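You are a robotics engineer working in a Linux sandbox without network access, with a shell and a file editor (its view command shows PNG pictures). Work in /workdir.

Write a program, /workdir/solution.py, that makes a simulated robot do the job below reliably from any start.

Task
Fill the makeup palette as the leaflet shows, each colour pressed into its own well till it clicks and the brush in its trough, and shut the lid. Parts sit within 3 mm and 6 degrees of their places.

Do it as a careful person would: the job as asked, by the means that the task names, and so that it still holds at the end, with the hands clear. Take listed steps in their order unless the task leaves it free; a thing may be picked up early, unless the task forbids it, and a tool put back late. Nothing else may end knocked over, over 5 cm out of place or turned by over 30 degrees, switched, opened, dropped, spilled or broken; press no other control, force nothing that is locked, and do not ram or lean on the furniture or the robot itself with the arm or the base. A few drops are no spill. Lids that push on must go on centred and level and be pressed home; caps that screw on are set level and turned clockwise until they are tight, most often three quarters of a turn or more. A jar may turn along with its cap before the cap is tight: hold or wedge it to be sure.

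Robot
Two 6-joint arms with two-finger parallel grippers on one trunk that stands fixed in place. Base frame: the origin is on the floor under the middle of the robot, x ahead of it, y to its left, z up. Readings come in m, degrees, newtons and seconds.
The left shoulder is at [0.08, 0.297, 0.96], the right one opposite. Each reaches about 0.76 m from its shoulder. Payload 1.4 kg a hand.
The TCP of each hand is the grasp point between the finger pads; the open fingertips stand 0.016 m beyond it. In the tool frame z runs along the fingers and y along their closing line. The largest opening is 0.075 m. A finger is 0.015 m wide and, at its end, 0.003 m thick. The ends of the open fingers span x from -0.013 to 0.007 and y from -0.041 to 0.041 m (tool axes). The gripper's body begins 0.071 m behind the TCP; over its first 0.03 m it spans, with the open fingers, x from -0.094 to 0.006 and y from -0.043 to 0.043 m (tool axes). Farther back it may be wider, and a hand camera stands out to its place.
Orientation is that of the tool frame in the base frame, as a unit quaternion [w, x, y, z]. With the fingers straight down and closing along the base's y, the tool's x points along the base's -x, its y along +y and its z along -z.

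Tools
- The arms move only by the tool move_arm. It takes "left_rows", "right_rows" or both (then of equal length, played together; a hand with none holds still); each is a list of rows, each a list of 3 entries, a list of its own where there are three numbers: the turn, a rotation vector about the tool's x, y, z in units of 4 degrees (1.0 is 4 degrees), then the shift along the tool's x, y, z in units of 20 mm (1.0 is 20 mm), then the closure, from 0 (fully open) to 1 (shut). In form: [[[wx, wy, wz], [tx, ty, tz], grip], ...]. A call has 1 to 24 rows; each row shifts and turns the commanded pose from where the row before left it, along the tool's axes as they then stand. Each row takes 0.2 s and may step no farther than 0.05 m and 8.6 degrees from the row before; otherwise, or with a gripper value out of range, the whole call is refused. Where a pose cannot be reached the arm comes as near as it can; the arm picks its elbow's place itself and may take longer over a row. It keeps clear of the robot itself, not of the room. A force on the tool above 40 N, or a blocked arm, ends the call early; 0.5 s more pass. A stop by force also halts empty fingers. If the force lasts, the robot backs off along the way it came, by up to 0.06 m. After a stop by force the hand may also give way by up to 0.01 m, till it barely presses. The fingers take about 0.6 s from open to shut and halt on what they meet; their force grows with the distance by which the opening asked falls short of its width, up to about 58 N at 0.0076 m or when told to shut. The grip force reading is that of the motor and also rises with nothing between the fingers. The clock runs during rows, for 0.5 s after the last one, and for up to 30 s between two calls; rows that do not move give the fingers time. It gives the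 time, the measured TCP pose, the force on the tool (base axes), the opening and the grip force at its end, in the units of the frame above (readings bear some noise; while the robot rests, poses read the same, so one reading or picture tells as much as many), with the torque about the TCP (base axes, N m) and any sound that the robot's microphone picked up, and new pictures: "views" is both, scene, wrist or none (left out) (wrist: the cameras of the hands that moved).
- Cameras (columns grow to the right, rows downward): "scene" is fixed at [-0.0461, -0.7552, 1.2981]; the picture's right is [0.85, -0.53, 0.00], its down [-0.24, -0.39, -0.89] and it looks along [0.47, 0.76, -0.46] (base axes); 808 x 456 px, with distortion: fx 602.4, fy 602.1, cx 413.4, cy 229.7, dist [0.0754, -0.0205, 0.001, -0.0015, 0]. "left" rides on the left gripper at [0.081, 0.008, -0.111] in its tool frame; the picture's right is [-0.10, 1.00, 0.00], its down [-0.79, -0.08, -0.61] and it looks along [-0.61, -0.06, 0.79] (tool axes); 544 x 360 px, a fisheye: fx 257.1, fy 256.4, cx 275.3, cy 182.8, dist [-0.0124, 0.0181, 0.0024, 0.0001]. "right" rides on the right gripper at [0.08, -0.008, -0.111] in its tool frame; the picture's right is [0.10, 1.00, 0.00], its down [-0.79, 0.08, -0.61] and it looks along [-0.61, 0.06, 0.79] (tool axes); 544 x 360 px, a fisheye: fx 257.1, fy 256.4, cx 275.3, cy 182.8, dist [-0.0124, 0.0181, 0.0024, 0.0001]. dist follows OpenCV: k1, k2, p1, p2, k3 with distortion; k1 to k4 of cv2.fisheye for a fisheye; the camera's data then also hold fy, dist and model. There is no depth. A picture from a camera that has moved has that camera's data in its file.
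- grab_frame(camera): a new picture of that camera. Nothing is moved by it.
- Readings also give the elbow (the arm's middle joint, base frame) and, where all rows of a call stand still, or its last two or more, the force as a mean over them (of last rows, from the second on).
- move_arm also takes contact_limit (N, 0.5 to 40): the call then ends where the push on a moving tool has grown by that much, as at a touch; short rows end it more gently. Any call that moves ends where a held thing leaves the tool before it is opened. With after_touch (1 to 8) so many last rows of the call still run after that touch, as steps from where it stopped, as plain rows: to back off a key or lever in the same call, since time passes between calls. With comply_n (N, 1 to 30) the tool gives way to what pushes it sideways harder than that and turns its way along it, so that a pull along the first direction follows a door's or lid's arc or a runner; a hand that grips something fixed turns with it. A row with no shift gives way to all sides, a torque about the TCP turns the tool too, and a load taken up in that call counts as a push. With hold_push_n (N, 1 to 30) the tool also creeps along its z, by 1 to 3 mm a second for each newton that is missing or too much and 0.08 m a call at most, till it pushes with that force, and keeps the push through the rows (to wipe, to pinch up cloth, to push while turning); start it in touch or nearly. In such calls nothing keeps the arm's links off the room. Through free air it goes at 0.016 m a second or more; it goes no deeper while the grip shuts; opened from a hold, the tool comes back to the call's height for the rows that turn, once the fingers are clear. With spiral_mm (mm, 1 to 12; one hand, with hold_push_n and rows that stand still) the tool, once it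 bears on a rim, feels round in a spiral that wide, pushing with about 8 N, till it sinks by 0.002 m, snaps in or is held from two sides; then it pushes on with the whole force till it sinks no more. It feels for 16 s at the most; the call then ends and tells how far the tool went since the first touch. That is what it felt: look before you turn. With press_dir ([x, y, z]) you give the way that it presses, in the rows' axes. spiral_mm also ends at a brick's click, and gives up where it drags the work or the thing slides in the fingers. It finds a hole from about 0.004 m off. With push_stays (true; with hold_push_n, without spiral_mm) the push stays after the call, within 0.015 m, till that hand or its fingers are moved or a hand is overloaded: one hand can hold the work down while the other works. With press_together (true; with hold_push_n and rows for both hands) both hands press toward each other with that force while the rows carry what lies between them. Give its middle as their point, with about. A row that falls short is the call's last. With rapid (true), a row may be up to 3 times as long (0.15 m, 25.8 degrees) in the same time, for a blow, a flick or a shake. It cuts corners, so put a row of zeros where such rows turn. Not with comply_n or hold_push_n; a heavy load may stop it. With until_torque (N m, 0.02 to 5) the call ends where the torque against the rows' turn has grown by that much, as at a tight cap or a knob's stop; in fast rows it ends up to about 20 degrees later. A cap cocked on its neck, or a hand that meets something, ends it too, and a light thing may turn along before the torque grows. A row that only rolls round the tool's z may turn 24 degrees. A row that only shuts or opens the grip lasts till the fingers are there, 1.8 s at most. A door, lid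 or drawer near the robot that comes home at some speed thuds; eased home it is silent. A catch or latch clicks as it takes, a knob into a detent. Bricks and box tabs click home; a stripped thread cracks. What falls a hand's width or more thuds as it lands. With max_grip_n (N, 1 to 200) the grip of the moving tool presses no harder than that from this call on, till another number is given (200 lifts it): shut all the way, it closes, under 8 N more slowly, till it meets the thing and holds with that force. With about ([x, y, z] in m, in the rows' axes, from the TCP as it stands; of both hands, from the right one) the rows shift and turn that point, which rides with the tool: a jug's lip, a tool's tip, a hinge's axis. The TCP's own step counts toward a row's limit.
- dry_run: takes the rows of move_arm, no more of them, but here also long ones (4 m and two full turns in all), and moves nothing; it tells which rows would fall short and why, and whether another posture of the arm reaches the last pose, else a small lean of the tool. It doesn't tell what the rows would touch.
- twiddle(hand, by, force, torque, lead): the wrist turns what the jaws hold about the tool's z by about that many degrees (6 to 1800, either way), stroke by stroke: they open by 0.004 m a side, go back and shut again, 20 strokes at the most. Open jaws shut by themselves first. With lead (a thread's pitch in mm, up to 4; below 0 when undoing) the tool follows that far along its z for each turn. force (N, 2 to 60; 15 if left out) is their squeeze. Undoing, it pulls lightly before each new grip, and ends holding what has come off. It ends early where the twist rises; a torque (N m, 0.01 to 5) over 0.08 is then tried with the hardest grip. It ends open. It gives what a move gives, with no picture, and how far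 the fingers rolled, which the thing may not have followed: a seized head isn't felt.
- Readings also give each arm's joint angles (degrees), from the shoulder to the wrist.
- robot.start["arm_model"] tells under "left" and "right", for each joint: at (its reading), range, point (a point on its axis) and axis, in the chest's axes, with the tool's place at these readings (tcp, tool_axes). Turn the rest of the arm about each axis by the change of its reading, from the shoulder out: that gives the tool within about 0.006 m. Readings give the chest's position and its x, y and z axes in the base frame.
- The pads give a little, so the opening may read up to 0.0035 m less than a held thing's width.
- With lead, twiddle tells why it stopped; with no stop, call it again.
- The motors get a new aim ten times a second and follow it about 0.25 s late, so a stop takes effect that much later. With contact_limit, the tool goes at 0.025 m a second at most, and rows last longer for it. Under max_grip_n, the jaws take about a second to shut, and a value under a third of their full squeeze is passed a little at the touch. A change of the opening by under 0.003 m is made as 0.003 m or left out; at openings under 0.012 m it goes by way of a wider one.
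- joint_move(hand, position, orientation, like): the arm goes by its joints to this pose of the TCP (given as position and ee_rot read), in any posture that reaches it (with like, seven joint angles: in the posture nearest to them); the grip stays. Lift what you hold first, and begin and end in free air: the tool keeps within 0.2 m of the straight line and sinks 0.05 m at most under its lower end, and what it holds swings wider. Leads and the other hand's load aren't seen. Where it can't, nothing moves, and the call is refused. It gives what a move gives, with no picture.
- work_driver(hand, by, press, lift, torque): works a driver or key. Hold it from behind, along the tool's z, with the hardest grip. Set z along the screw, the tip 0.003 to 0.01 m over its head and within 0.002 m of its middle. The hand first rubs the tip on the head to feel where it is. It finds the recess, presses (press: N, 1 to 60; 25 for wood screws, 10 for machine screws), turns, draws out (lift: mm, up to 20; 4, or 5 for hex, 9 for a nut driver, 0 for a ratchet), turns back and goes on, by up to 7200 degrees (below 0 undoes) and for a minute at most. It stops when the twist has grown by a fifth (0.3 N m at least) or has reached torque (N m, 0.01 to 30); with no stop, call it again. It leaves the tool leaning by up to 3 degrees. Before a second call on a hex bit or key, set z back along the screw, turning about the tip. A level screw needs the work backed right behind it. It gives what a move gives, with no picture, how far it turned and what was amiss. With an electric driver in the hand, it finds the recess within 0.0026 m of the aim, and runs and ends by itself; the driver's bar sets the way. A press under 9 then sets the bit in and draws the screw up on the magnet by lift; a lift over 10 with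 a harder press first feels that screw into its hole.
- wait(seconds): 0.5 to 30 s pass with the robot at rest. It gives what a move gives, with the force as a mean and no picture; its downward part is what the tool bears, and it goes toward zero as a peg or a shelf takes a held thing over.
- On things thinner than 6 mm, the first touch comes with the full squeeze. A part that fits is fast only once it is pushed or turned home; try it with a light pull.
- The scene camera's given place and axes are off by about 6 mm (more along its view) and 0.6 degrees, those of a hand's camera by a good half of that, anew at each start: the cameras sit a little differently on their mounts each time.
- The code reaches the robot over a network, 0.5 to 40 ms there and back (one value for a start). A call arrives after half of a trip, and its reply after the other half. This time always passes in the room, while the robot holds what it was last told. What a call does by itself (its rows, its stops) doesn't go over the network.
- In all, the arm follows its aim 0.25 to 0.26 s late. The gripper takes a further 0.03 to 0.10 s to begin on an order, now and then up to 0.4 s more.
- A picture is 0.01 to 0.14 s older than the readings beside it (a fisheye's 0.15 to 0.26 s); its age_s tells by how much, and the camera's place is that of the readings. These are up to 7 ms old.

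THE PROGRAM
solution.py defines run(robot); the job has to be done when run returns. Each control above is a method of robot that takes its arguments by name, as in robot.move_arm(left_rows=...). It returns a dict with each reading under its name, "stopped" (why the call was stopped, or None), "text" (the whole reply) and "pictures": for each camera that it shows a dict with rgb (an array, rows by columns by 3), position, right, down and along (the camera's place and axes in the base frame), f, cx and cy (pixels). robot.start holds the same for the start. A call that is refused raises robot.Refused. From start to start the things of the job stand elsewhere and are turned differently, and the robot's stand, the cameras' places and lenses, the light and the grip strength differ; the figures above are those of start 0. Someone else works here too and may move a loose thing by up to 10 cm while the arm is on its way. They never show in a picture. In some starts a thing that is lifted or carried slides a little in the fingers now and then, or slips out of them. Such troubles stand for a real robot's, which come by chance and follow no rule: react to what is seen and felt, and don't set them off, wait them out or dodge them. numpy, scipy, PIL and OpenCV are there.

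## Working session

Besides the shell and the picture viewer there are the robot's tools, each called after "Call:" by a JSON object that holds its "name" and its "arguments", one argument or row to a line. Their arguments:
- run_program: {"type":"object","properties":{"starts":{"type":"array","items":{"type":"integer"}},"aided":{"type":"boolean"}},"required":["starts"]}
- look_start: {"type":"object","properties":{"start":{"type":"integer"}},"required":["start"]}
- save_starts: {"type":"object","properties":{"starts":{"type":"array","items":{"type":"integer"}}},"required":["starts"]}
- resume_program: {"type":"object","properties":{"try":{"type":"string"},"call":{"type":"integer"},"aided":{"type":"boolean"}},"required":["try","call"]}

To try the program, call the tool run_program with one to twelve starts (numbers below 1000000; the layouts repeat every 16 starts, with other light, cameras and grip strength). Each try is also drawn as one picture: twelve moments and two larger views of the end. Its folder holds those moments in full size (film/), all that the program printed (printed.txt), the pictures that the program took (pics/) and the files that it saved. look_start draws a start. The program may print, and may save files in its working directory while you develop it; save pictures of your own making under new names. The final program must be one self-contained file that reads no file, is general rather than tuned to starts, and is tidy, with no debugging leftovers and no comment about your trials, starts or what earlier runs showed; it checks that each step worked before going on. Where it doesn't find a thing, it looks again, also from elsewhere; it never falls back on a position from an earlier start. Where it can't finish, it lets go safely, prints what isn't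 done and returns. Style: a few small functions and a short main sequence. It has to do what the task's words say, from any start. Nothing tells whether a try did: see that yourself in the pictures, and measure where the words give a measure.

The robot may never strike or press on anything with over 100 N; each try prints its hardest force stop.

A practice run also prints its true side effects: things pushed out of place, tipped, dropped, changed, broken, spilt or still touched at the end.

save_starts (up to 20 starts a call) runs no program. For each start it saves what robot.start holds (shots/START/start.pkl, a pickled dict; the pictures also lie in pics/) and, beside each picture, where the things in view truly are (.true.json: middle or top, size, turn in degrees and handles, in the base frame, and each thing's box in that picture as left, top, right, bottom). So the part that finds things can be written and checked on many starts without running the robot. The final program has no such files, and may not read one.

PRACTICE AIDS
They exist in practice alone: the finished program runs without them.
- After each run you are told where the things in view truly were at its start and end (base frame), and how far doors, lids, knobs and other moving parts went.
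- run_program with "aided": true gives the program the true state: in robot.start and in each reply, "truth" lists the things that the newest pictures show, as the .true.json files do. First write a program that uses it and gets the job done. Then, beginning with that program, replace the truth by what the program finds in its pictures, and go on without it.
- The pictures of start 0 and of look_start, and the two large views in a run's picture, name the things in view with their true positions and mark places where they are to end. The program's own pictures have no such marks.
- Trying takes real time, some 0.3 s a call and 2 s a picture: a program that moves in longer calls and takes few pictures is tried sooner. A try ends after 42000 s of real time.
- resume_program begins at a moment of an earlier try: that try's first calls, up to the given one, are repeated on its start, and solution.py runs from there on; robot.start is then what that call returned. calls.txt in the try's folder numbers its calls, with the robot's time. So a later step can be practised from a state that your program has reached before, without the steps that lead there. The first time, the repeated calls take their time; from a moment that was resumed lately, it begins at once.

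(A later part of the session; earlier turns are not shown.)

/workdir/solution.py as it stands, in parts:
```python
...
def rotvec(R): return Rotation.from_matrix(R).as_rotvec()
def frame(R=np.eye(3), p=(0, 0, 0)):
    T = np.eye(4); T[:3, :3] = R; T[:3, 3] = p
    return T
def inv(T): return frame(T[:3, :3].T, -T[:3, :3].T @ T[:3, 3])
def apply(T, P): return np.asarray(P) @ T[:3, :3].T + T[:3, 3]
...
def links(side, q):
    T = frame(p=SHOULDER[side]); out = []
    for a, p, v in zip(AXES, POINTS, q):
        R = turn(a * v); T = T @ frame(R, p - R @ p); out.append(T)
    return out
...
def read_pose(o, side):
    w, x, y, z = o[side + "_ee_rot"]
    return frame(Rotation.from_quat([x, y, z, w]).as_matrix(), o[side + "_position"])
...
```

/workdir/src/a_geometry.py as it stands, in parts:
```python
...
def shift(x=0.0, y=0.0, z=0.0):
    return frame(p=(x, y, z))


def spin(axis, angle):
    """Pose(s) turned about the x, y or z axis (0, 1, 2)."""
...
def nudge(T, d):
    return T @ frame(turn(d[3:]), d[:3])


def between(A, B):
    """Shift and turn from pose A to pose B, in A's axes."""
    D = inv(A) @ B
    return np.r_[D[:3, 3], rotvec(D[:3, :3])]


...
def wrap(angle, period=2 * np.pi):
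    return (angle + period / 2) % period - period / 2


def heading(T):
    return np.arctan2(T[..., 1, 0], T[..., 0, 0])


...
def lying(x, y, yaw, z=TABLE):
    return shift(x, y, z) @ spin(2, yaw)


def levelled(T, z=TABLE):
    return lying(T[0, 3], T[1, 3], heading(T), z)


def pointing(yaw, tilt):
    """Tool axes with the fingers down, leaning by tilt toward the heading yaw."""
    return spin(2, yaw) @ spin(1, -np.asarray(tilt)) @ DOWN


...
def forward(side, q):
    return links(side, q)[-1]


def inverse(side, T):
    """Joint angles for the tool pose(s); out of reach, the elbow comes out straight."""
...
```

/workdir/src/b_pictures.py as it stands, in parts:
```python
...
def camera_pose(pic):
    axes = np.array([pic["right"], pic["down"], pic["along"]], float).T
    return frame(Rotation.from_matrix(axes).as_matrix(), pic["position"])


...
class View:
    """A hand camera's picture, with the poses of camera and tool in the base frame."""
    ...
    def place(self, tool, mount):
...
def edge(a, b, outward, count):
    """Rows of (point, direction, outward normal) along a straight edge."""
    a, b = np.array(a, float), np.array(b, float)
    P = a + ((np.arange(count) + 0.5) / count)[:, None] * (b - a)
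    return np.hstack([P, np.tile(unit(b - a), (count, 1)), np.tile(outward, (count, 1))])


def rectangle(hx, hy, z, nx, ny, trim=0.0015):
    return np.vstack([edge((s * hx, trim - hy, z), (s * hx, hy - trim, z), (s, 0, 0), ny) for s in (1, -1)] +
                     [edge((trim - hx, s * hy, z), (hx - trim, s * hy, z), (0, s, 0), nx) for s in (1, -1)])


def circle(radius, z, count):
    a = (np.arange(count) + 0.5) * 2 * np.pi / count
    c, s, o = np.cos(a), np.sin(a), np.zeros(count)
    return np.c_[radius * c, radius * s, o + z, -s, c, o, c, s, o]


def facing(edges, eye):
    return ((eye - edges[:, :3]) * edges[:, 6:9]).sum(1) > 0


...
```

View /workdir/v/a.png

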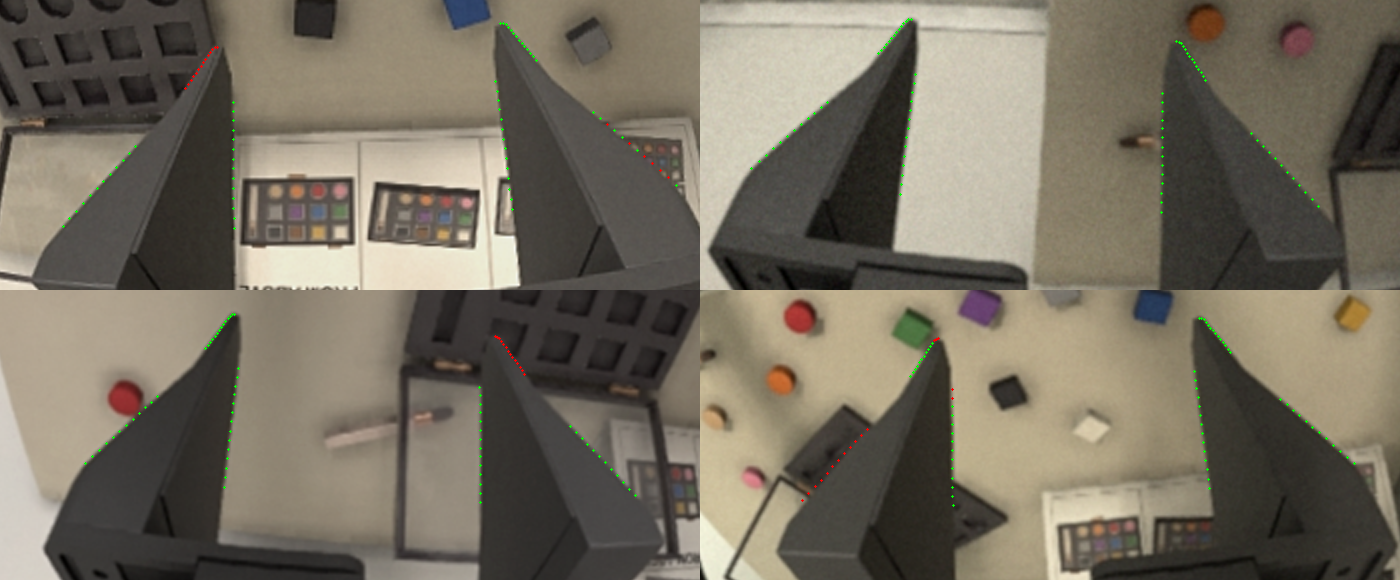

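```bash
cd /workdir; cat > src/c_models.py <<'E'
# ---------------------------------------------------------------- shapes of the things
# Each thing's frame lies in the middle of its underside. The palette's x runs toward the trough, its y toward the hinge.

PALETTE_HALF, PALETTE_TOP = (0.12, 0.072), 0.012
HINGE, LID_LENGTH, LID_OPEN = (0.075, 0.012), 0.15, rad(118)
WELLS = [(-0.092 + 0.046 * column, y) for y in (0.044, 0.0, -0.0447) for column in range(4)] + [(0.094, -0.001)]
HALF = {"square": (0.014, 0.014), "round": (0.015, 0.015), "brush": (0.055, 0.0065)}
HEIGHT = 0.013
SHAPES = ["square"] * 8 + ["round"] * 4 + ["brush"]


def box_corners(hx, hy, low, high):
    return np.array(list(itertools.product((-hx, hx), (-hy, hy), (low, high))))


def corners(shape):
    if shape == "round":
        return np.vstack([circle(HALF[shape][0], z, 12)[:, :3] for z in (0, HEIGHT)])
    return box_corners(*HALF[shape], 0, HEIGHT)


def well_rim(k):
    rim = {"square": rectangle(0.01464, 0.01464, PALETTE_TOP, 6, 6), "round": circle(0.0163, PALETTE_TOP, 24),
           "brush": rectangle(0.0074, 0.0568, PALETTE_TOP, 2, 20)}[SHAPES[k]]
    rim[:, :2] += WELLS[k]
    return rim


RIMS = [well_rim(k) for k in range(len(WELLS))]


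def palette_edges(eye, empty):
    """The outline, but for its hinge side, and the rims of the empty wells."""
    outline = rectangle(0.1192, 0.0715, PALETTE_TOP, 46, 28, 0.003)
    outline[facing(outline, eye), 2] = 0
    return np.vstack([outline[outline[:, 7] < 0.5]] + [RIMS[k] for k in empty])


def pan_edges(shape, eye):
    hx, hy = HALF[shape]
    top, foot = (circle(hx, z, 40) if shape == "round" else rectangle(hx, hy, z, 10, 10) for z in (HEIGHT, 0))
    parts = [top, foot[facing(foot, eye)]]
    if shape == "square":
        for sx, sy in itertools.product((-1, 1), repeat=2):
            if (sx * eye[0] > hx) != (sy * eye[1] > hy):
                parts.append(edge((sx * hx, sy * hy, 0.003), (sx * hx, sy * hy, HEIGHT - 0.002), (sx, sy, 0), 3))
    return np.vstack(parts)


def finger_edges(opening):
    """The fingers' outline as their own camera sees it, in the tool frame."""
    w = opening / 2
    return np.vstack([part for s in (1, -1) for part in (
        edge((0.007, s * (w + 0.002), 0.013), (0.007, s * (w + 0.0055), -0.006), (0, s, 0), 12),
        edge((0.007, s * (w + 0.0117), -0.025), (0.007, s * (w + 0.0221), -0.05), (0, s, 0), 12),
        edge((-0.0097, s * w, 0.012), (-0.0317, s * w, -0.02), (0, -s, 0), 14),
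        edge((0.007, s * (w + 0.0005), 0.013), (0.007, s * (w + 0.002), 0.013), (0, 0, 1), 2))])


E
cat > src/d_calibration.py <<'E'
# ---------------------------------------------------------------- self-calibration

class Calibration:
    """Kalman filter for what each arm's readings leave out, and for the palette's place.

    Per arm: joint offsets, sag per lever arm, gear play, tool offset and the camera's seat on its mount."""

    ARM_SPREAD = np.r_[rad([0.8, 2, 2.5, 2.5, 2, 3]), [1e-4, 0.02, 0.02, 0.05, 0.05, 1e-4], rad([0.1] * 6),
                       [0.002] * 3, [0.003] * 3, rad([0.4] * 3)]
    PLAY = rad([0.2, 0, 0, 0, 0.12, 0.1])

    def __init__(self, start):
        n = len(self.ARM_SPREAD)
        self.part = {"left": np.arange(n), "right": np.arange(n, 2 * n)}
        self.state = np.zeros(2 * n + 3)
        self.doubt = np.diag(np.r_[self.ARM_SPREAD, self.ARM_SPREAD, 1, 1, 1] ** 2)
        self.seat = {s: inv(read_pose(start, s)) @ camera_pose(start["pictures"][s]) for s in SIDES}

    def joint_errors(self, side, q, lag, state):
        x = state[self.part[side]]
        *joints, tool = links(side, q)
        weight = apply(tool, (-0.044, 0, -0.1))
        lever = [np.cross(T[:3, axis], weight - T[:3, 3])[2] for T, axis in zip(joints, JOINT_AXES)]
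        return x[:6] - x[6:12] * lever + (x[12:18] - self.PLAY) * lag

    def tool(self, side, q, lag, state=None):
        """True tool pose at the read joint angles; lag tells, from -1 to 1, which way each joint is driven."""
        state = self.state if state is None else state
        return forward(side, q + self.joint_errors(side, q, lag, state)) @ frame(p=state[self.part[side]][18:21])

    def joints(self, side, T):
        """Joint readings at which the tool truly has the pose T."""
        q = inverse(side, T @ frame(p=-self.state[self.part[side]][18:21]))
        return q - self.joint_errors(side, q, 0, self.state)

    def mount(self, side, state=None):
        return nudge(self.seat[side], (self.state if state is None else state)[self.part[side]][21:])

    def palette(self, state=None):
        return lying(*(self.state if state is None else state)[-3:])

    def palette_moved(self, pose, spread):
        self.state[-3:] = pose[0, 3], pose[1, 3], heading(pose)
        self.doubt[-3:, -3:] += np.diag([spread, spread, 10 * spread]) ** 2

    def absorb(self, side, fit, predict, floor):
        """Take in a fit; predict(state) gives the fitted thing's pose in the camera's frame."""
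        seen = fit.view.to_camera @ fit.pose
        noise = 0.25 * np.linalg.inv(fit.information + np.eye(6)) + np.diag(floor) ** 2
        state, J = self.state.copy(), np.zeros((6, len(self.state)))
        for _ in range(2):
            miss = between(seen, predict(state))
            for i in [*self.part[side], -3, -2, -1]:
                other = state.copy()
                other[i] += 1e-5
                J[:, i] = (between(seen, predict(other)) - miss) / 1e-5
            spread = J @ self.doubt @ J.T + noise
            gain, miss = self.doubt @ J.T @ np.linalg.inv(spread), miss + J @ (self.state - state)
            state = self.state - gain @ miss
        surprise = miss @ np.linalg.solve(spread, miss)
        if surprise < 40:
            self.state, self.doubt = state, self.doubt - gain @ J @ self.doubt
        return surprise

    def see_fingers(self, side, fit):
        return self.absorb(side, fit, lambda x: inv(self.mount(side, x)), [0.0007] * 3 + [0.01] * 3)

    def see_palette(self, side, q, lag, fit):
        def predict(x):
            return inv(self.tool(side, q, lag, x) @ self.mount(side, x)) @ self.palette(x)
        return self.absorb(side, fit, predict, [0.0007] * 3 + [0.007, 0.007, 0.003])


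E
cat > src/e_arm.py <<'E'
# ---------------------------------------------------------------- moving an arm

FRICTION = rad([0.25, 0.65, 0.6, 0.4, 0.4, 0.4])
MAX_OPENING = 0.075


class Arm:
    def __init__(self, robot, side, calibration):
        self.robot, self.side, self.calibration = robot, side, calibration
        self.reply, self.closure = robot.start, 0.0
        self.command = read_pose(robot.start, side)

    @property
    def joints(self):
        return inverse(self.side, read_pose(self.reply, self.side))

    @property
    def lag(self):
        return np.tanh((inverse(self.side, self.command) - self.joints) / 0.002)

    @property
    def pose(self):
        return self.calibration.tool(self.side, self.joints, self.lag)

    @property
    def opening(self):
        return self.reply[self.side + "_opening"]

    def play(self, joint_path, step=0.04, rest=0, **options):
        """Command the joint angles of the path one after the other, in rows of at most step metres."""
        rows = []
        for q in joint_path:
            goal = forward(self.side, q)
            d = between(self.command, goal)
            count = int(max(np.linalg.norm(d[:3]) / step, np.linalg.norm(d[3:]) / rad(8))) + 1
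            for left in range(count, 0, -1):
                d = between(self.command, goal) / left
                rows.append([(d[3:] / rad(4)).tolist(), (d[:3] / 0.02).tolist(), self.closure])
                self.command = nudge(self.command, d)
        rows += [[[0, 0, 0], [0, 0, 0], self.closure]] * rest
        for first in range(0, len(rows), 24):
            self.reply = self.robot.move_arm(**{self.side + "_rows": rows[first:first + 24]}, **options)
            LOG.append(dict(side=self.side, cmd=self.command, o=self.reply, kw=options))
        return self.reply

    def slide(self, goal, step=0.02, **options):
        """Go straight to the goal, with each joint led by its friction."""
        start, before = self.pose, self.joints
        d = between(start, goal)
        count = int(max(np.linalg.norm(d[:3]) / step, np.linalg.norm(d[3:]) / rad(6))) + 1
        path = []
        for k in range(1, count + 1):
            q = self.calibration.joints(self.side, nudge(start, d * k / count))
            path.append(q + FRICTION * np.tanh((q - before) / rad(0.3)))
            before = q
        return self.play(path, **options)

    def grip(self, opening, **options):
        self.closure = float(np.clip(1 - opening / MAX_OPENING, 0, 1))
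        return self.play([], rest=1, **options)

    def look(self):
        self.play([], rest=1, views="wrist")
        return View(self.reply["pictures"][self.side], self.pose, self.calibration.mount(self.side), self.opening)


LOG = []
E
cat > src/z_exp.py <<'E'
import pickle
np.set_printoptions(precision=2, suppress=True, linewidth=170)
def mm(d): return np.r_[d[:3]*1000, np.degrees(d[3:])].round(1)
def err(T, G):
    return np.r_[(T[:3,3]-G[:3,3])*1000, np.degrees(rotvec(T[:3,:3]@G[:3,:3].T))].round(1)
def see_palette(arm, cal, view, empty, wide=False):
    f = Fit(view, view.grey, view.open, lambda eye, r: palette_edges(eye, empty if r <= 5 else ()), cal.palette(), [.02,.02,.01,.05,.05,.05] if wide else [.004]*3+[.02]*3, (20,12,8,5,3,2) if wide else (5,3,2))
    s = cal.see_palette(arm.side, arm.joints, arm.lag, f) if f.quality > .7 else -1
    print(" palette q %.2f n %d surprise %.1f" % (f.quality, f.seen.sum(), s), err(f.pose, cal.palette()))
    return f
def calib(arm, cal, W):
    c = W[:3,3]
    for dx, dy, z, yaw, tilt in ((-.14,-.1,.97,.4,.1),(-.06,-.16,.93,1.2,.25),(-.08,-.02,.90,-.3,.3),(-.1,-.1,.85,.5,0),(-.02,-.1,.84,0.,.3)):
        arm.slide(shift(c[0]+dx, c[1]+dy, z) @ pointing(yaw, tilt), .04)
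        v = arm.look()
        f = Fit(v, v.grey, v.lens, lambda e, r: finger_edges(v.opening), v.tool, [.004]*3+[.006]*3, (12,8,5,3,2))
        if f.quality > .6: print(" fingers", f.quality, cal.see_fingers(arm.side, f))
        v.place(arm.pose, cal.mount(arm.side))
        see_palette(arm, cal, v, range(13), True)
def say(arm, tag, G=None):
    r = arm.reply
    print(tag, "t", r["t"], "err", None if G is None else err(arm.pose, G), "F", r[arm.side+"_contact_force"], "open", arm.opening, r[arm.side+"_grasp_force"], "stop:", r["stopped"], {k: v for k, v in r.items() if not k.startswith(("left_", "right_", "chest", "left joints", "right joints")) and k not in ("text","t","stopped","truth","pictures")})
def run(robot):
    cal = Calibration(robot.start); arm = Arm(robot, "right", cal); L = Arm(robot, "left", cal)
    tr = robot.start["truth"]; t = [t for t in tr if t["name"] == "makeup palette"][0]
    W = lying(*t["centre"][:2], rad(t["yaw"])); cal.palette_moved(W, 0); cal.doubt[-3:,-3:] = np.diag([.0005,.0005,.005])**2
    L.slide(shift(.24,.27,1.0) @ pointing(0,0), .04)
    calib(arm, cal, W)
    pans = [t for t in tr if "pan" in t["name"] and t["centre"][1] < -.05 and t["centre"][0] < .45]
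    empty = set(range(13))
    for t in pans[:3]:
        shape = "square" if "eye" in t["name"] else "round"; k = max(i for i in empty if SHAPES[i] == shape)
        X = lying(*t["centre"][:2], wrap(rad(t["yaw"]) - .5, np.pi/2) + .5 if shape == "square" else .3)
        tilt = rad(15); g = shift(0,0,.0065) @ pointing(0, tilt) @ shift(-.001,0,-.016)
        arm.slide(shift(z=.06) @ X @ g); arm.grip(.05)
        arm.slide(shift(z=.025) @ X @ g); v = arm.look()
        f = Fit(v, v.rgb, v.open, lambda e, r: pan_edges(shape, e), X, [.004,.004,.001,.003,.003,.1 if shape == "square" else .001], (5,3,2,1.5))
        print(shape, "pan fit", f.quality, err(f.pose, X)); X = levelled(f.pose)
        arm.slide(X @ g, .006); say(arm, "down", X @ g)
        arm.grip(0, max_grip_n=30); say(arm, "grip", X @ g); v = arm.look()
        held = inv(arm.pose) @ X
        arm.slide(shift(z=.04) @ X @ g); v = arm.look(); say(arm, "lift")
        f = Fit(v, v.rgb, v.lens, lambda e, r: pan_edges(shape, e), v.tool @ held, [.003,.003,.002,.02,.02,.05 if shape == "square" else .001], (5,3,2,1.5))
        print(" held fit", f.quality, mm(between(v.tool @ held, f.pose)), "in tool", (inv(v.tool) @ f.pose)[:3,3]*1000); held = inv(v.tool) @ f.pose
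        G = cal.palette() @ shift(*WELLS[k], PALETTE_TOP) @ spin(2, np.pi/2)
        arm.slide(shift(z=.03) @ G @ inv(held), .03)
        arm.slide(shift(z=.008) @ G @ inv(held), .01); v = arm.look(); say(arm, "hover", shift(z=.008) @ G @ inv(held))
        f = see_palette(arm, cal, v, empty - {k}); v.place(v.tool, cal.mount("right"))
        G = f.pose @ shift(*WELLS[k], PALETTE_TOP) @ spin(2, np.pi/2)
        arm.slide(shift(z=.001) @ G @ inv(held), .003); say(arm, "low", G @ inv(held))
        d = (arm.pose[:3,:3].T @ [0,0,-1]).tolist()
        arm.play([], rest=3, hold_push_n=15, spiral_mm=5, press_dir=d, views="wrist"); say(arm, "spiral", G @ inv(held)); print(arm.reply["text"][-700:])
        arm.command = read_pose(arm.reply, "right")
        arm.grip(.04); say(arm, "open", G @ inv(held))
        arm.slide(shift(z=.04) @ G @ inv(held)); v = arm.look(); say(arm, "up", shift(z=.04) @ G @ inv(held))
        print([(x["name"], x["centre"], x["tilt"], x["foot_top_z"]) for x in arm.reply["truth"] if "palette" == x["name"][-7:] or np.linalg.norm(np.array(x["centre"][:2]) - G[:2,3]) < .02])
        r = robot.joint_move(hand="right", position=arm.reply["right_position"], orientation=arm.reply["right_ee_rot"]); arm.command = read_pose(arm.reply, "right"); arm.reply = r; say(arm, "sync", shift(z=.04) @ G @ inv(held))
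        empty.discard(k); cal.palette_moved(cal.palette(), .003); see_palette(arm, cal, arm.look(), empty)
    pickle.dump(dict(start=robot.start, log=LOG), open("log.pkl", "wb"))
E
cat > build.sh <<'E'
#!/bin/bash
# usage: build.sh [tail file]
cd /workdir; cat src/[a-y]_*.py ${1:-src/z_exp.py} > solution.py; python3 -m py_compile solution.py
E
chmod +x build.sh; ./build.sh
```

```text
(no output)
```

Call:
{"name": "run_program", "arguments": {
  "starts": [20],
  "aided": true
}}

```text
start 20: the program ran to its end; ended at 133 s after 68 calls; force stops 0; side effects: none; picture: runs/006_start20/film.png
truly, at the start (base frame, m): makeup palette middle [0.375, -0.043, 0.746], turned -90.0 degrees; palette brush middle [0.52, -0.158, 0.746], turned 115.0 degrees; eye shadow pan middle [0.235, 0.01, 0.746], turned -170.0 degrees; eye shadow pan middle [0.268, -0.201, 0.746], turned -78.0 degrees; eye shadow pan middle [0.297, 0.209, 0.746], turned -54.0 degrees; eye shadow pan middle [0.246, 0.282, 0.746], turned 21.0 degrees; eye shadow pan middle [0.235, 0.109, 0.746], turned -165.0 degrees; eye shadow pan middle [0.399, 0.216, 0.746], turned 72.0 degrees; eye shadow pan middle [0.195, -0.074, 0.746], turned 78.0 degrees; eye shadow pan middle [0.223, 0.17, 0.746], turned -152.0 degrees; blush pan middle [0.373, -0.266, 0.746], turned -119.0 degrees; blush pan middle [0.526, -0.382, 0.746], turned 24.0 degrees; blush pan middle [0.278, -0.323, 0.746], turned -105.0 degrees; blush pan middle [0.354, -0.444, 0.746], turned -25.0 degrees; palette lid middle [0.494, -0.042, 0.814], turned to 118.0 degrees (shut 0.0, open 118.0); palette leaflet middle [0.584, 0.255, 0.873], turned -90.0 degrees
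truly, at the end (base frame, m): makeup palette middle [0.309, -0.084, 0.753], turned -121.0 degrees; palette brush middle [0.52, -0.158, 0.746], turned 115.0 degrees; eye shadow pan middle [0.289, 0.03, 0.747], turned 172.0 degrees; eye shadow pan middle [0.264, -0.218, 0.747], turned -112.0 degrees; eye shadow pan middle [0.297, 0.209, 0.746], turned -54.0 degrees; eye shadow pan middle [0.246, 0.282, 0.746], turned 21.0 degrees; eye shadow pan middle [0.235, 0.109, 0.746], turned -165.0 degrees; eye shadow pan middle [0.399, 0.216, 0.746], turned 72.0 degrees; eye shadow pan middle [0.19, -0.073, 0.747], turned 79.0 degrees; eye shadow pan middle [0.223, 0.17, 0.746], turned -152.0 degrees; blush pan middle [0.372, -0.264, 0.746], turned -120.0 degrees; blush pan middle [0.526, -0.382, 0.746], turned 24.0 degrees; blush pan middle [0.278, -0.323, 0.746], turned -105.0 degrees; blush pan middle [0.354, -0.444, 0.746], turned -25.0 degrees; palette lid middle [0.416, -0.149, 0.809], turned to 118.0 degrees (shut 0.0, open 118.0); palette leaflet middle [0.584, 0.255, 0.873], turned -90.0 degrees
truly, parts that move: palette lid turns from 0 (shut) to 118 (open) degrees: 118 at the start, 118 to 118 on the way, 118 at the end; door lever turns from 0 (shut) to 40 (open) degrees: -0 at the start, -0 to -0 on the way, -0 at the end
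 [0.74, 0.783])]
sync t 105.4 err [ -9.8  -2.9 -13.7  -0.9   2.2   0.3] F [1.6, 1.9, 0.7] open 0.0405 0.0 stop: None {'head pan, tilt': [-10.0, 62.5]}
 palette q 0.13 n 350 surprise -1.0 [-0.1  0.7  2.6 -2.3 -2.6  0.1]
round pan fit 0.2413793103448276 [ 0.9 -1.1 -0.3 -0.   0.   0. ]
down t 113.3 err [15.1  5.  11.5  0.9 -3.3  0.8] F [-3.7, 2.3, 9.6] open 0.0503 0.3 stop: None {'head pan, tilt': [-10.0, 62.5]}
grip t 116.0 err [18.7 -8.6 11.9 -2.  -4.2 -0.6] F [-1.7, -0.4, 9.8] open 0.0 11.5 stop: None {'head pan, tilt': [-10.0, 62.5]}
lift t 118.6 err None F [-1.2, 0.1, 0.7] open 0.0 10.8 stop: None {'head pan, tilt': [-10.0, 62.5]}
 held fit 0.20689655172413793 [ 0.6 -0.9 -2.1  0.5  0.5  0. ] in tool [22.33 14.41 29.96]
hover t 122.2 err [-0.9 -0.6  0.2  0.3  0.4  0.1] F [0.7, -0.2, 1.9] open 0.0 11.1 stop: None {'head pan, tilt': [-10.0, 62.5]}
 palette q 0.12 n 338 surprise -1.0 [-0.9 -0.2  1.3 -1.5 -0.1 -0.9]
low t 123.2 err [-0.6 -1.4  0.1  0.1  0.3  0. ] F [-3.7, -3.1, -1.0] open 0.0 11.1 stop: None {'head pan, tilt': [-10.0, 62.5]}
spiral t 128.5 err [  8.7   0.5 -27.5  -2.8  -2.9  -0.2] F [1.0, -2.4, 10.9] open 0.0 10.7 stop: None {'the right tool went since the first touch': [0.008, -0.0047, -0.0019], 'head pan, tilt': [-10.0, 62.5]}
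angles: [7.9, -10.3, 0.0, 109.6, 81.0, 90.6, 8.1]
left_elbow: [0.033, 0.304, 1.2201]
right_position: [0.3497, -0.0884, 0.7676]
right_ee_rot: [0.206, 0.039, 0.977, -0.046]
right_contact_force: [1.0, -2.4, 10.9]
right_mean force: [-2.04, -3.09, 7.78]
right_torque: [-0.09, 0.1, 0.04]
right_opening: 0.0
right_grasp_force: 10.7
right_joint angles: [40.7, 30.2, 0.0, 119.0, 16.6, 109.9, 42.8]
right_elbow: [0.1761, -0.2001, 1.1881]
right joints allow a turn about the tool's z of: [70.0, -170.0]
the right tool went since the first touch: [0.008, -0.0047, -0.0019]
chest position: [-0.0, 0.0002, 0.9601]
chest axes: [[1.0, 0.0, 0.0001], [0.0, 1.0, 0.0], [-0.0001, 0.0, 1.0]]
head pan, tilt: [-10.0, 62.5]
open t 129.5 err [  8.7 -17.7 -21.8  -7.6  -3.1  -0.6] F [0.8, -4.7, 16.1] open 0.0391 0.0 stop: None {'head pan, tilt': [-10.0, 62.5]}
up t 131.6 err [-12.    5.6 -19.5   1.7   2.9   0.3] F [-0.4, -0.5, -2.5] open 0.0401 0.1 stop: None {'head pan, tilt': [-10.0, 62.5]}
[('makeup palette', [0.309, -0.084, 0.753], 6, [0.74, 0.766])]
sync t 132.3 err [-11.3   4.4 -19.5   1.6   2.8   0.4] F [1.0, 1.1, 0.3] open 0.0401 0.0 stop: None {'head pan, tilt': [-10.0, 62.5]}
 palette q 0.13 n 309 surprise -1.0 [ 1.8 -1.4 -0.9 -0.4  1.4 -0.6]
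```

```bash
cd /workdir && cat runs/006_start20/printed.txt | cut -c1-400 | head -120
```

```text
 fingers 0.8375 1.5332757434298658
 palette q 1.00 n 342 surprise 2.1 [12.4  7.1  8.1  2.2 -1.3 -3.3]
 fingers 0.8625 0.40030419401465234
 palette q 0.98 n 434 surprise 5.8 [-0.6 -4.4 -1.4 -1.1 -0.5 -0.4]
 fingers 0.9625 0.10926059221354888
 palette q 1.00 n 434 surprise 9.1 [-5.   3.3 -0.6  0.5  0.4  0.1]
 fingers 0.9 0.14516461128163377
 palette q 0.99 n 215 surprise 17.5 [-1.8  1.1 -3.5  0.5  0.4  0.5]
 fingers 0.925 0.16049100227027163
 palette q 0.95 n 430 surprise 7.1 [ 1.3 -2.4 -0.2 -0.  -0.1 -0. ]
square pan fit 0.8571428571428571 [-2.5 -0.4 -0.2 -0.  -0.  -0.7]
down t 22.2 err [ 0.8  1.3 22.  -0.   0.5  1. ] F [-2.4, -0.3, 3.2] open 0.05 0.0 stop: None {'right hand out of reach, approached as far as the arm can': "row 1 (row 1: the arm would meet the robot's body; short by 0.004 m and 0.0 degrees)", 'head pan, tilt': [-10.0, 62.5]}
grip t 24.8 err [ 0.7  0.9 21.8 -0.   0.5  1. ] F [-1.6, 1.5, 2.6] open 0.0 18.5 stop: None {'head pan, tilt': [-10.0, 62.5]}
lift t 27.2 err None F [1.5, -0.1, -2.9] open 0.0 19.0 stop: None {'head pan, tilt': [-10.0, 62.5]}
 held fit 0.24242424242424243 [ 0.7 -0.1 -0.   0.   0.3 -4.5] in tool [ 8.14 -0.95 43.35]
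hover t 31.3 err [-3.2  4.  22.4  0.1  0.3  1.4] F [-0.3, -0.1, 0.8] open 0.0 18.0 stop: None {'head pan, tilt': [-10.0, 62.5]}
 palette q 0.98 n 392 surprise 3.4 [-0.5  1.  -1.   0.2 -0.2 -0.2]
low t 34.0 err [ 0.2  5.2 25.6  0.3  0.3  1.7] F [0.4, 0.2, 2.6] open 0.0 18.2 stop: None {'head pan, tilt': [-10.0, 62.5]}
spiral t 54.8 err [  1.5   4.  -35.6   2.5  -0.3   1.6] F [2.0, 1.5, 12.5] open 0.0 18.6 stop: None {'the right tool went since the first touch': [-0.0001, -0.0007, 0.0], 'head pan, tilt': [-10.0, 62.5]}
oint angles: [7.9, -10.2, 0.0, 109.5, 80.9, 90.7, 8.2]
left_elbow: [0.033, 0.304, 1.2201]
right_position: [0.3729, -0.0723, 0.765]
right_ee_rot: [0.152, -0.027, 0.987, 0.048]
right_contact_force: [2.0, 1.5, 12.5]
right_mean force: [-1.8, -1.09, 9.9]
right_torque: [-0.09, 0.26, 0.09]
right_opening: 0.0
right_grasp_force: 18.6
right_joint angles: [34.8, 33.6, 0.0, 113.5, 15.3, 94.9, 31.0]
right_elbow: [0.1962, -0.2049, 1.18]
right joints allow a turn about the tool's z of: [80.0, -160.0]
the right tool went since the first touch: [-0.0001, -0.0007, 0.0]
chest position: [-0.0001, 0.0002, 0.9601]
chest axes: [[1.0, 0.0, 0.0002], [0.0, 1.0, 0.0], [-0.0002, 0.0, 1.0]]
head pan, tilt: [-10.0, 62.5]
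open t 60.3 err [  4.   -1.  -33.7   0.9  -1.4  -0.1] F [0.6, 1.1, 12.1] open 0.0218 0.1 stop: None {'head pan, tilt': [-10.0, 62.5]}
up t 62.4 err [-19.9 -15.3 -31.9  -4.8   3.5  -1.1] F [-0.2, -0.5, -5.9] open 0.0218 0.1 stop: None {'head pan, tilt': [-10.0, 62.5]}
[('makeup palette', [0.349, -0.059, 0.783], 6, [0.762, 0.804])]
sync t 63.2 err [-23.  -19.5 -34.   -5.1   4.6  -1.4] F [0.5, -0.5, -0.2] open 0.0218 0.0 stop: None {'head pan, tilt': [-10.0, 62.5]}
 palette q 0.20 n 367 surprise -1.0 [-0.5  1.1 -0.8  1.2 -0.7  0.7]
square pan fit 0.4393939393939394 [-0.9 -0.9  0.6  0.   0.   0.8]
down t 75.3 err [ 10.3 -17.4  29.   -4.7  -2.5   1.7] F [-0.5, -0.6, -0.1] open 0.0218 0.0 stop: None {'right hand out of reach, approached as far as the arm can': "row 3 (row 3: the arm would meet the robot's body; short by 0.005 m and 1.0 degrees)", 'head pan, tilt': [-10.0, 62.5]}
grip t 76.6 err [ 14.  -18.7  29.3  -5.1  -3.5   1.6] F [-0.6, -1.5, 0.4] open 0.0003 0.1 stop: None {'head pan, tilt': [-10.0, 62.5]}
lift t 79.2 err None F [0.9, -1.3, -2.0] open 0.0003 0.1 stop: None {'head pan, tilt': [-10.0, 62.5]}
 held fit 0.06060606060606061 [-1.4 -0.2  0.4  0.  -0.3 -2.3] in tool [30.88 19.65 41.91]
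hover t 84.1 err [12.4 -4.3 49.8 -4.9 -4.9  2.1] F [-0.3, 0.6, 1.4] open 0.0003 0.2 stop: None {'head pan, tilt': [-10.0, 62.5]}
 palette q 0.10 n 261 surprise -1.0 [ 0.6  2.8 -4.7 -0.2 -2.8  0. ]
low t 89.1 err [14.1 -4.8 52.2 -4.9 -5.2  2.2] F [-2.1, -0.8, 2.1] open 0.0003 0.1 stop: None {'head pan, tilt': [-10.0, 62.5]}
spiral t 101.6 err [ 23.1   2.8 -23.   -4.4  -6.6   1.7] F [0.4, 0.5, 2.7] open 0.0003 0.1 stop: None {'head pan, tilt': [-10.0, 62.5]}
ue: [0.03, -0.05, 0.05]
left_opening: 0.0751
left_grasp_force: 0.1
left_joint angles: [7.9, -10.3, 0.0, 109.6, 81.0, 90.6, 8.1]
left_elbow: [0.033, 0.304, 1.2201]
right_position: [0.4121, -0.042, 0.7804]
right_ee_rot: [0.262, -0.024, 0.964, -0.046]
right_contact_force: [0.4, 0.5, 2.7]
right_mean force: [0.19, 0.0, 4.4]
right_torque: [-0.11, 0.03, 0.02]
right_opening: 0.0003
right_grasp_force: 0.1
right_joint angles: [41.9, 38.2, 0.0, 102.9, 18.0, 113.3, 34.7]
right_elbow: [0.196, -0.1779, 1.1669]
right joints allow a turn about the tool's z of: [80.0, -160.0]
chest position: [0.0001, 0.0002, 0.9601]
chest axes: [[1.0, 0.0, 0.0], [0.0, 1.0, 0.0], [0.0, 0.0, 1.0]]
head pan, tilt: [-10.0, 62.5]
open t 102.5 err [ 23.6  -7.  -21.4  -5.8  -6.5   1. ] F [0.7, -1.5, 6.9] open 0.0405 0.0 stop: None {'head pan, tilt': [-10.0, 62.5]}
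up t 104.6 err [-10.   -2.2 -14.7  -0.6   2.5   0.6] F [-0.2, 0.4, -2.8] open 0.0405 0.0 stop: None {'head pan, tilt': [-10.0, 62.5]}
[('makeup palette', [0.272, -0.033, 0.762], 9, [0.74, 0.783])]
sync t 105.4 err [ -9.8  -2.9 -13.7  -0.9   2.2   0.3] F [1.6, 1.9, 0.7] open 0.0405 0.0 stop: None {'head pan, tilt': [-10.0, 62.5]}
 palette q 0.13 n 350 surprise -1.0 [-0.1  0.7  2.6 -2.3 -2.6  0.1]
round pan fit 0.2413793103448276 [ 0.9 -1.1 -0.3 -0.   0.   0. ]
down t 113.3 err [15.1  5.  11.5  0.9 -3.3  0.8] F [-3.7, 2.3, 9.6] open 0.0503 0.3 stop: None {'head pan, tilt': [-10.0, 62.5]}
grip t 116.0 err [18.7 -8.6 11.9 -2.  -4.2 -0.6] F [-1.7, -0.4, 9.8] open 0.0 11.5 stop: None {'head pan, tilt': [-10.0, 62.5]}
lift t 118.6 err None F [-1.2, 0.1, 0.7] open 0.0 10.8 stop: None {'head pan, tilt': [-10.0, 62.5]}
 held fit 0.20689655172413793 [ 0.6 -0.9 -2.1  0.5  0.5  0. ] in tool [22.33 14.41 29.96]
hover t 122.2 err [-0.9 -0.6  0.2  0.3  0.4  0.1] F [0.7, -0.2, 1.9] open 0.0 11.1 stop: None {'head pan, tilt': [-10.0, 62.5]}
 palette q 0.12 n 338 surprise -1.0 [-0.9 -0.2  1.3 -1.5 -0.1 -0.9]
low t 123.2 err [-0.6 -1.4  0.1  0.1  0.3  0. ] F [-3.7, -3.1, -1.0] open 0.0 11.1 stop: None {'head pan, tilt': [-10.0, 62.5]}
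spiral t 128.5 err [  8.7   0.5 -27.5  -2.8  -2.9  -0.2] F [1.0, -2.4, 10.9] open 0.0 10.7 stop: None {'the right tool went since the first touch': [0.008, -0.0047, -0.0019], 'head pan, tilt': [-10.0, 62.5]}
angles: [7.9, -10.3, 0.0, 109.6, 81.0, 90.6, 8.1]
left_elbow: [0.033, 0.304, 1.2201]
right_position: [0.3497, -0.0884, 0.7676]
right_ee_rot: [0.206, 0.039, 0.977, -0.046]
right_contact_force: [1.0, -2.4, 10.9]
right_mean force: [-2.04, -3.09, 7.78]
right_torque: [-0.09, 0.1, 0.04]
right_opening: 0.0
right_grasp_force: 10.7
right_joint angles: [40.7, 30.2, 0.0, 119.0, 16.6, 109.9, 42.8]
right_elbow: [0.1761, -0.2001, 1.1881]
right joints allow a turn about the tool's z of: [70.0, -170.0]
the right tool went since the first touch: [0.008, -0.0047, -0.0019]
chest position: [-0.0, 0.0002, 0.9601]
chest axes: [[1.0, 0.0, 0.0001], [0.0, 1.0, 0.0], [-0.0001, 0.0, 1.0]]
head pan, tilt: [-10.0, 62.5]
open t 129.5 err [  8.7 -17.7 -21.8  -7.6  -3.1  -0.6] F [0.8, -4.7, 16.1] open 0.0391 0.0 stop: None {'head pan, tilt': [-10.0, 62.5]}
up t 131.6 err [-12.    5.6 -19.5   1.7   2.9   0.3] F [-0.4, -0.5, -2.5] open 0.0401 0.1 stop: None {'head pan, tilt': [-10.0, 62.5]}
[('makeup palette', [0.309, -0.084, 0.753], 6, [0.74, 0.766])]
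sync t 132.3 err [-11.3   4.4 -19.5   1.6   2.8   0.4] F [1.0, 1.1, 0.3] open 0.0401 0.0 stop: None {'head pan, tilt': [-10.0, 62.5]}
 palette q 0.13 n 309 surprise -1.0 [ 1.8 -1.4 -0.9 -0.4  1.4 -0.6]
```

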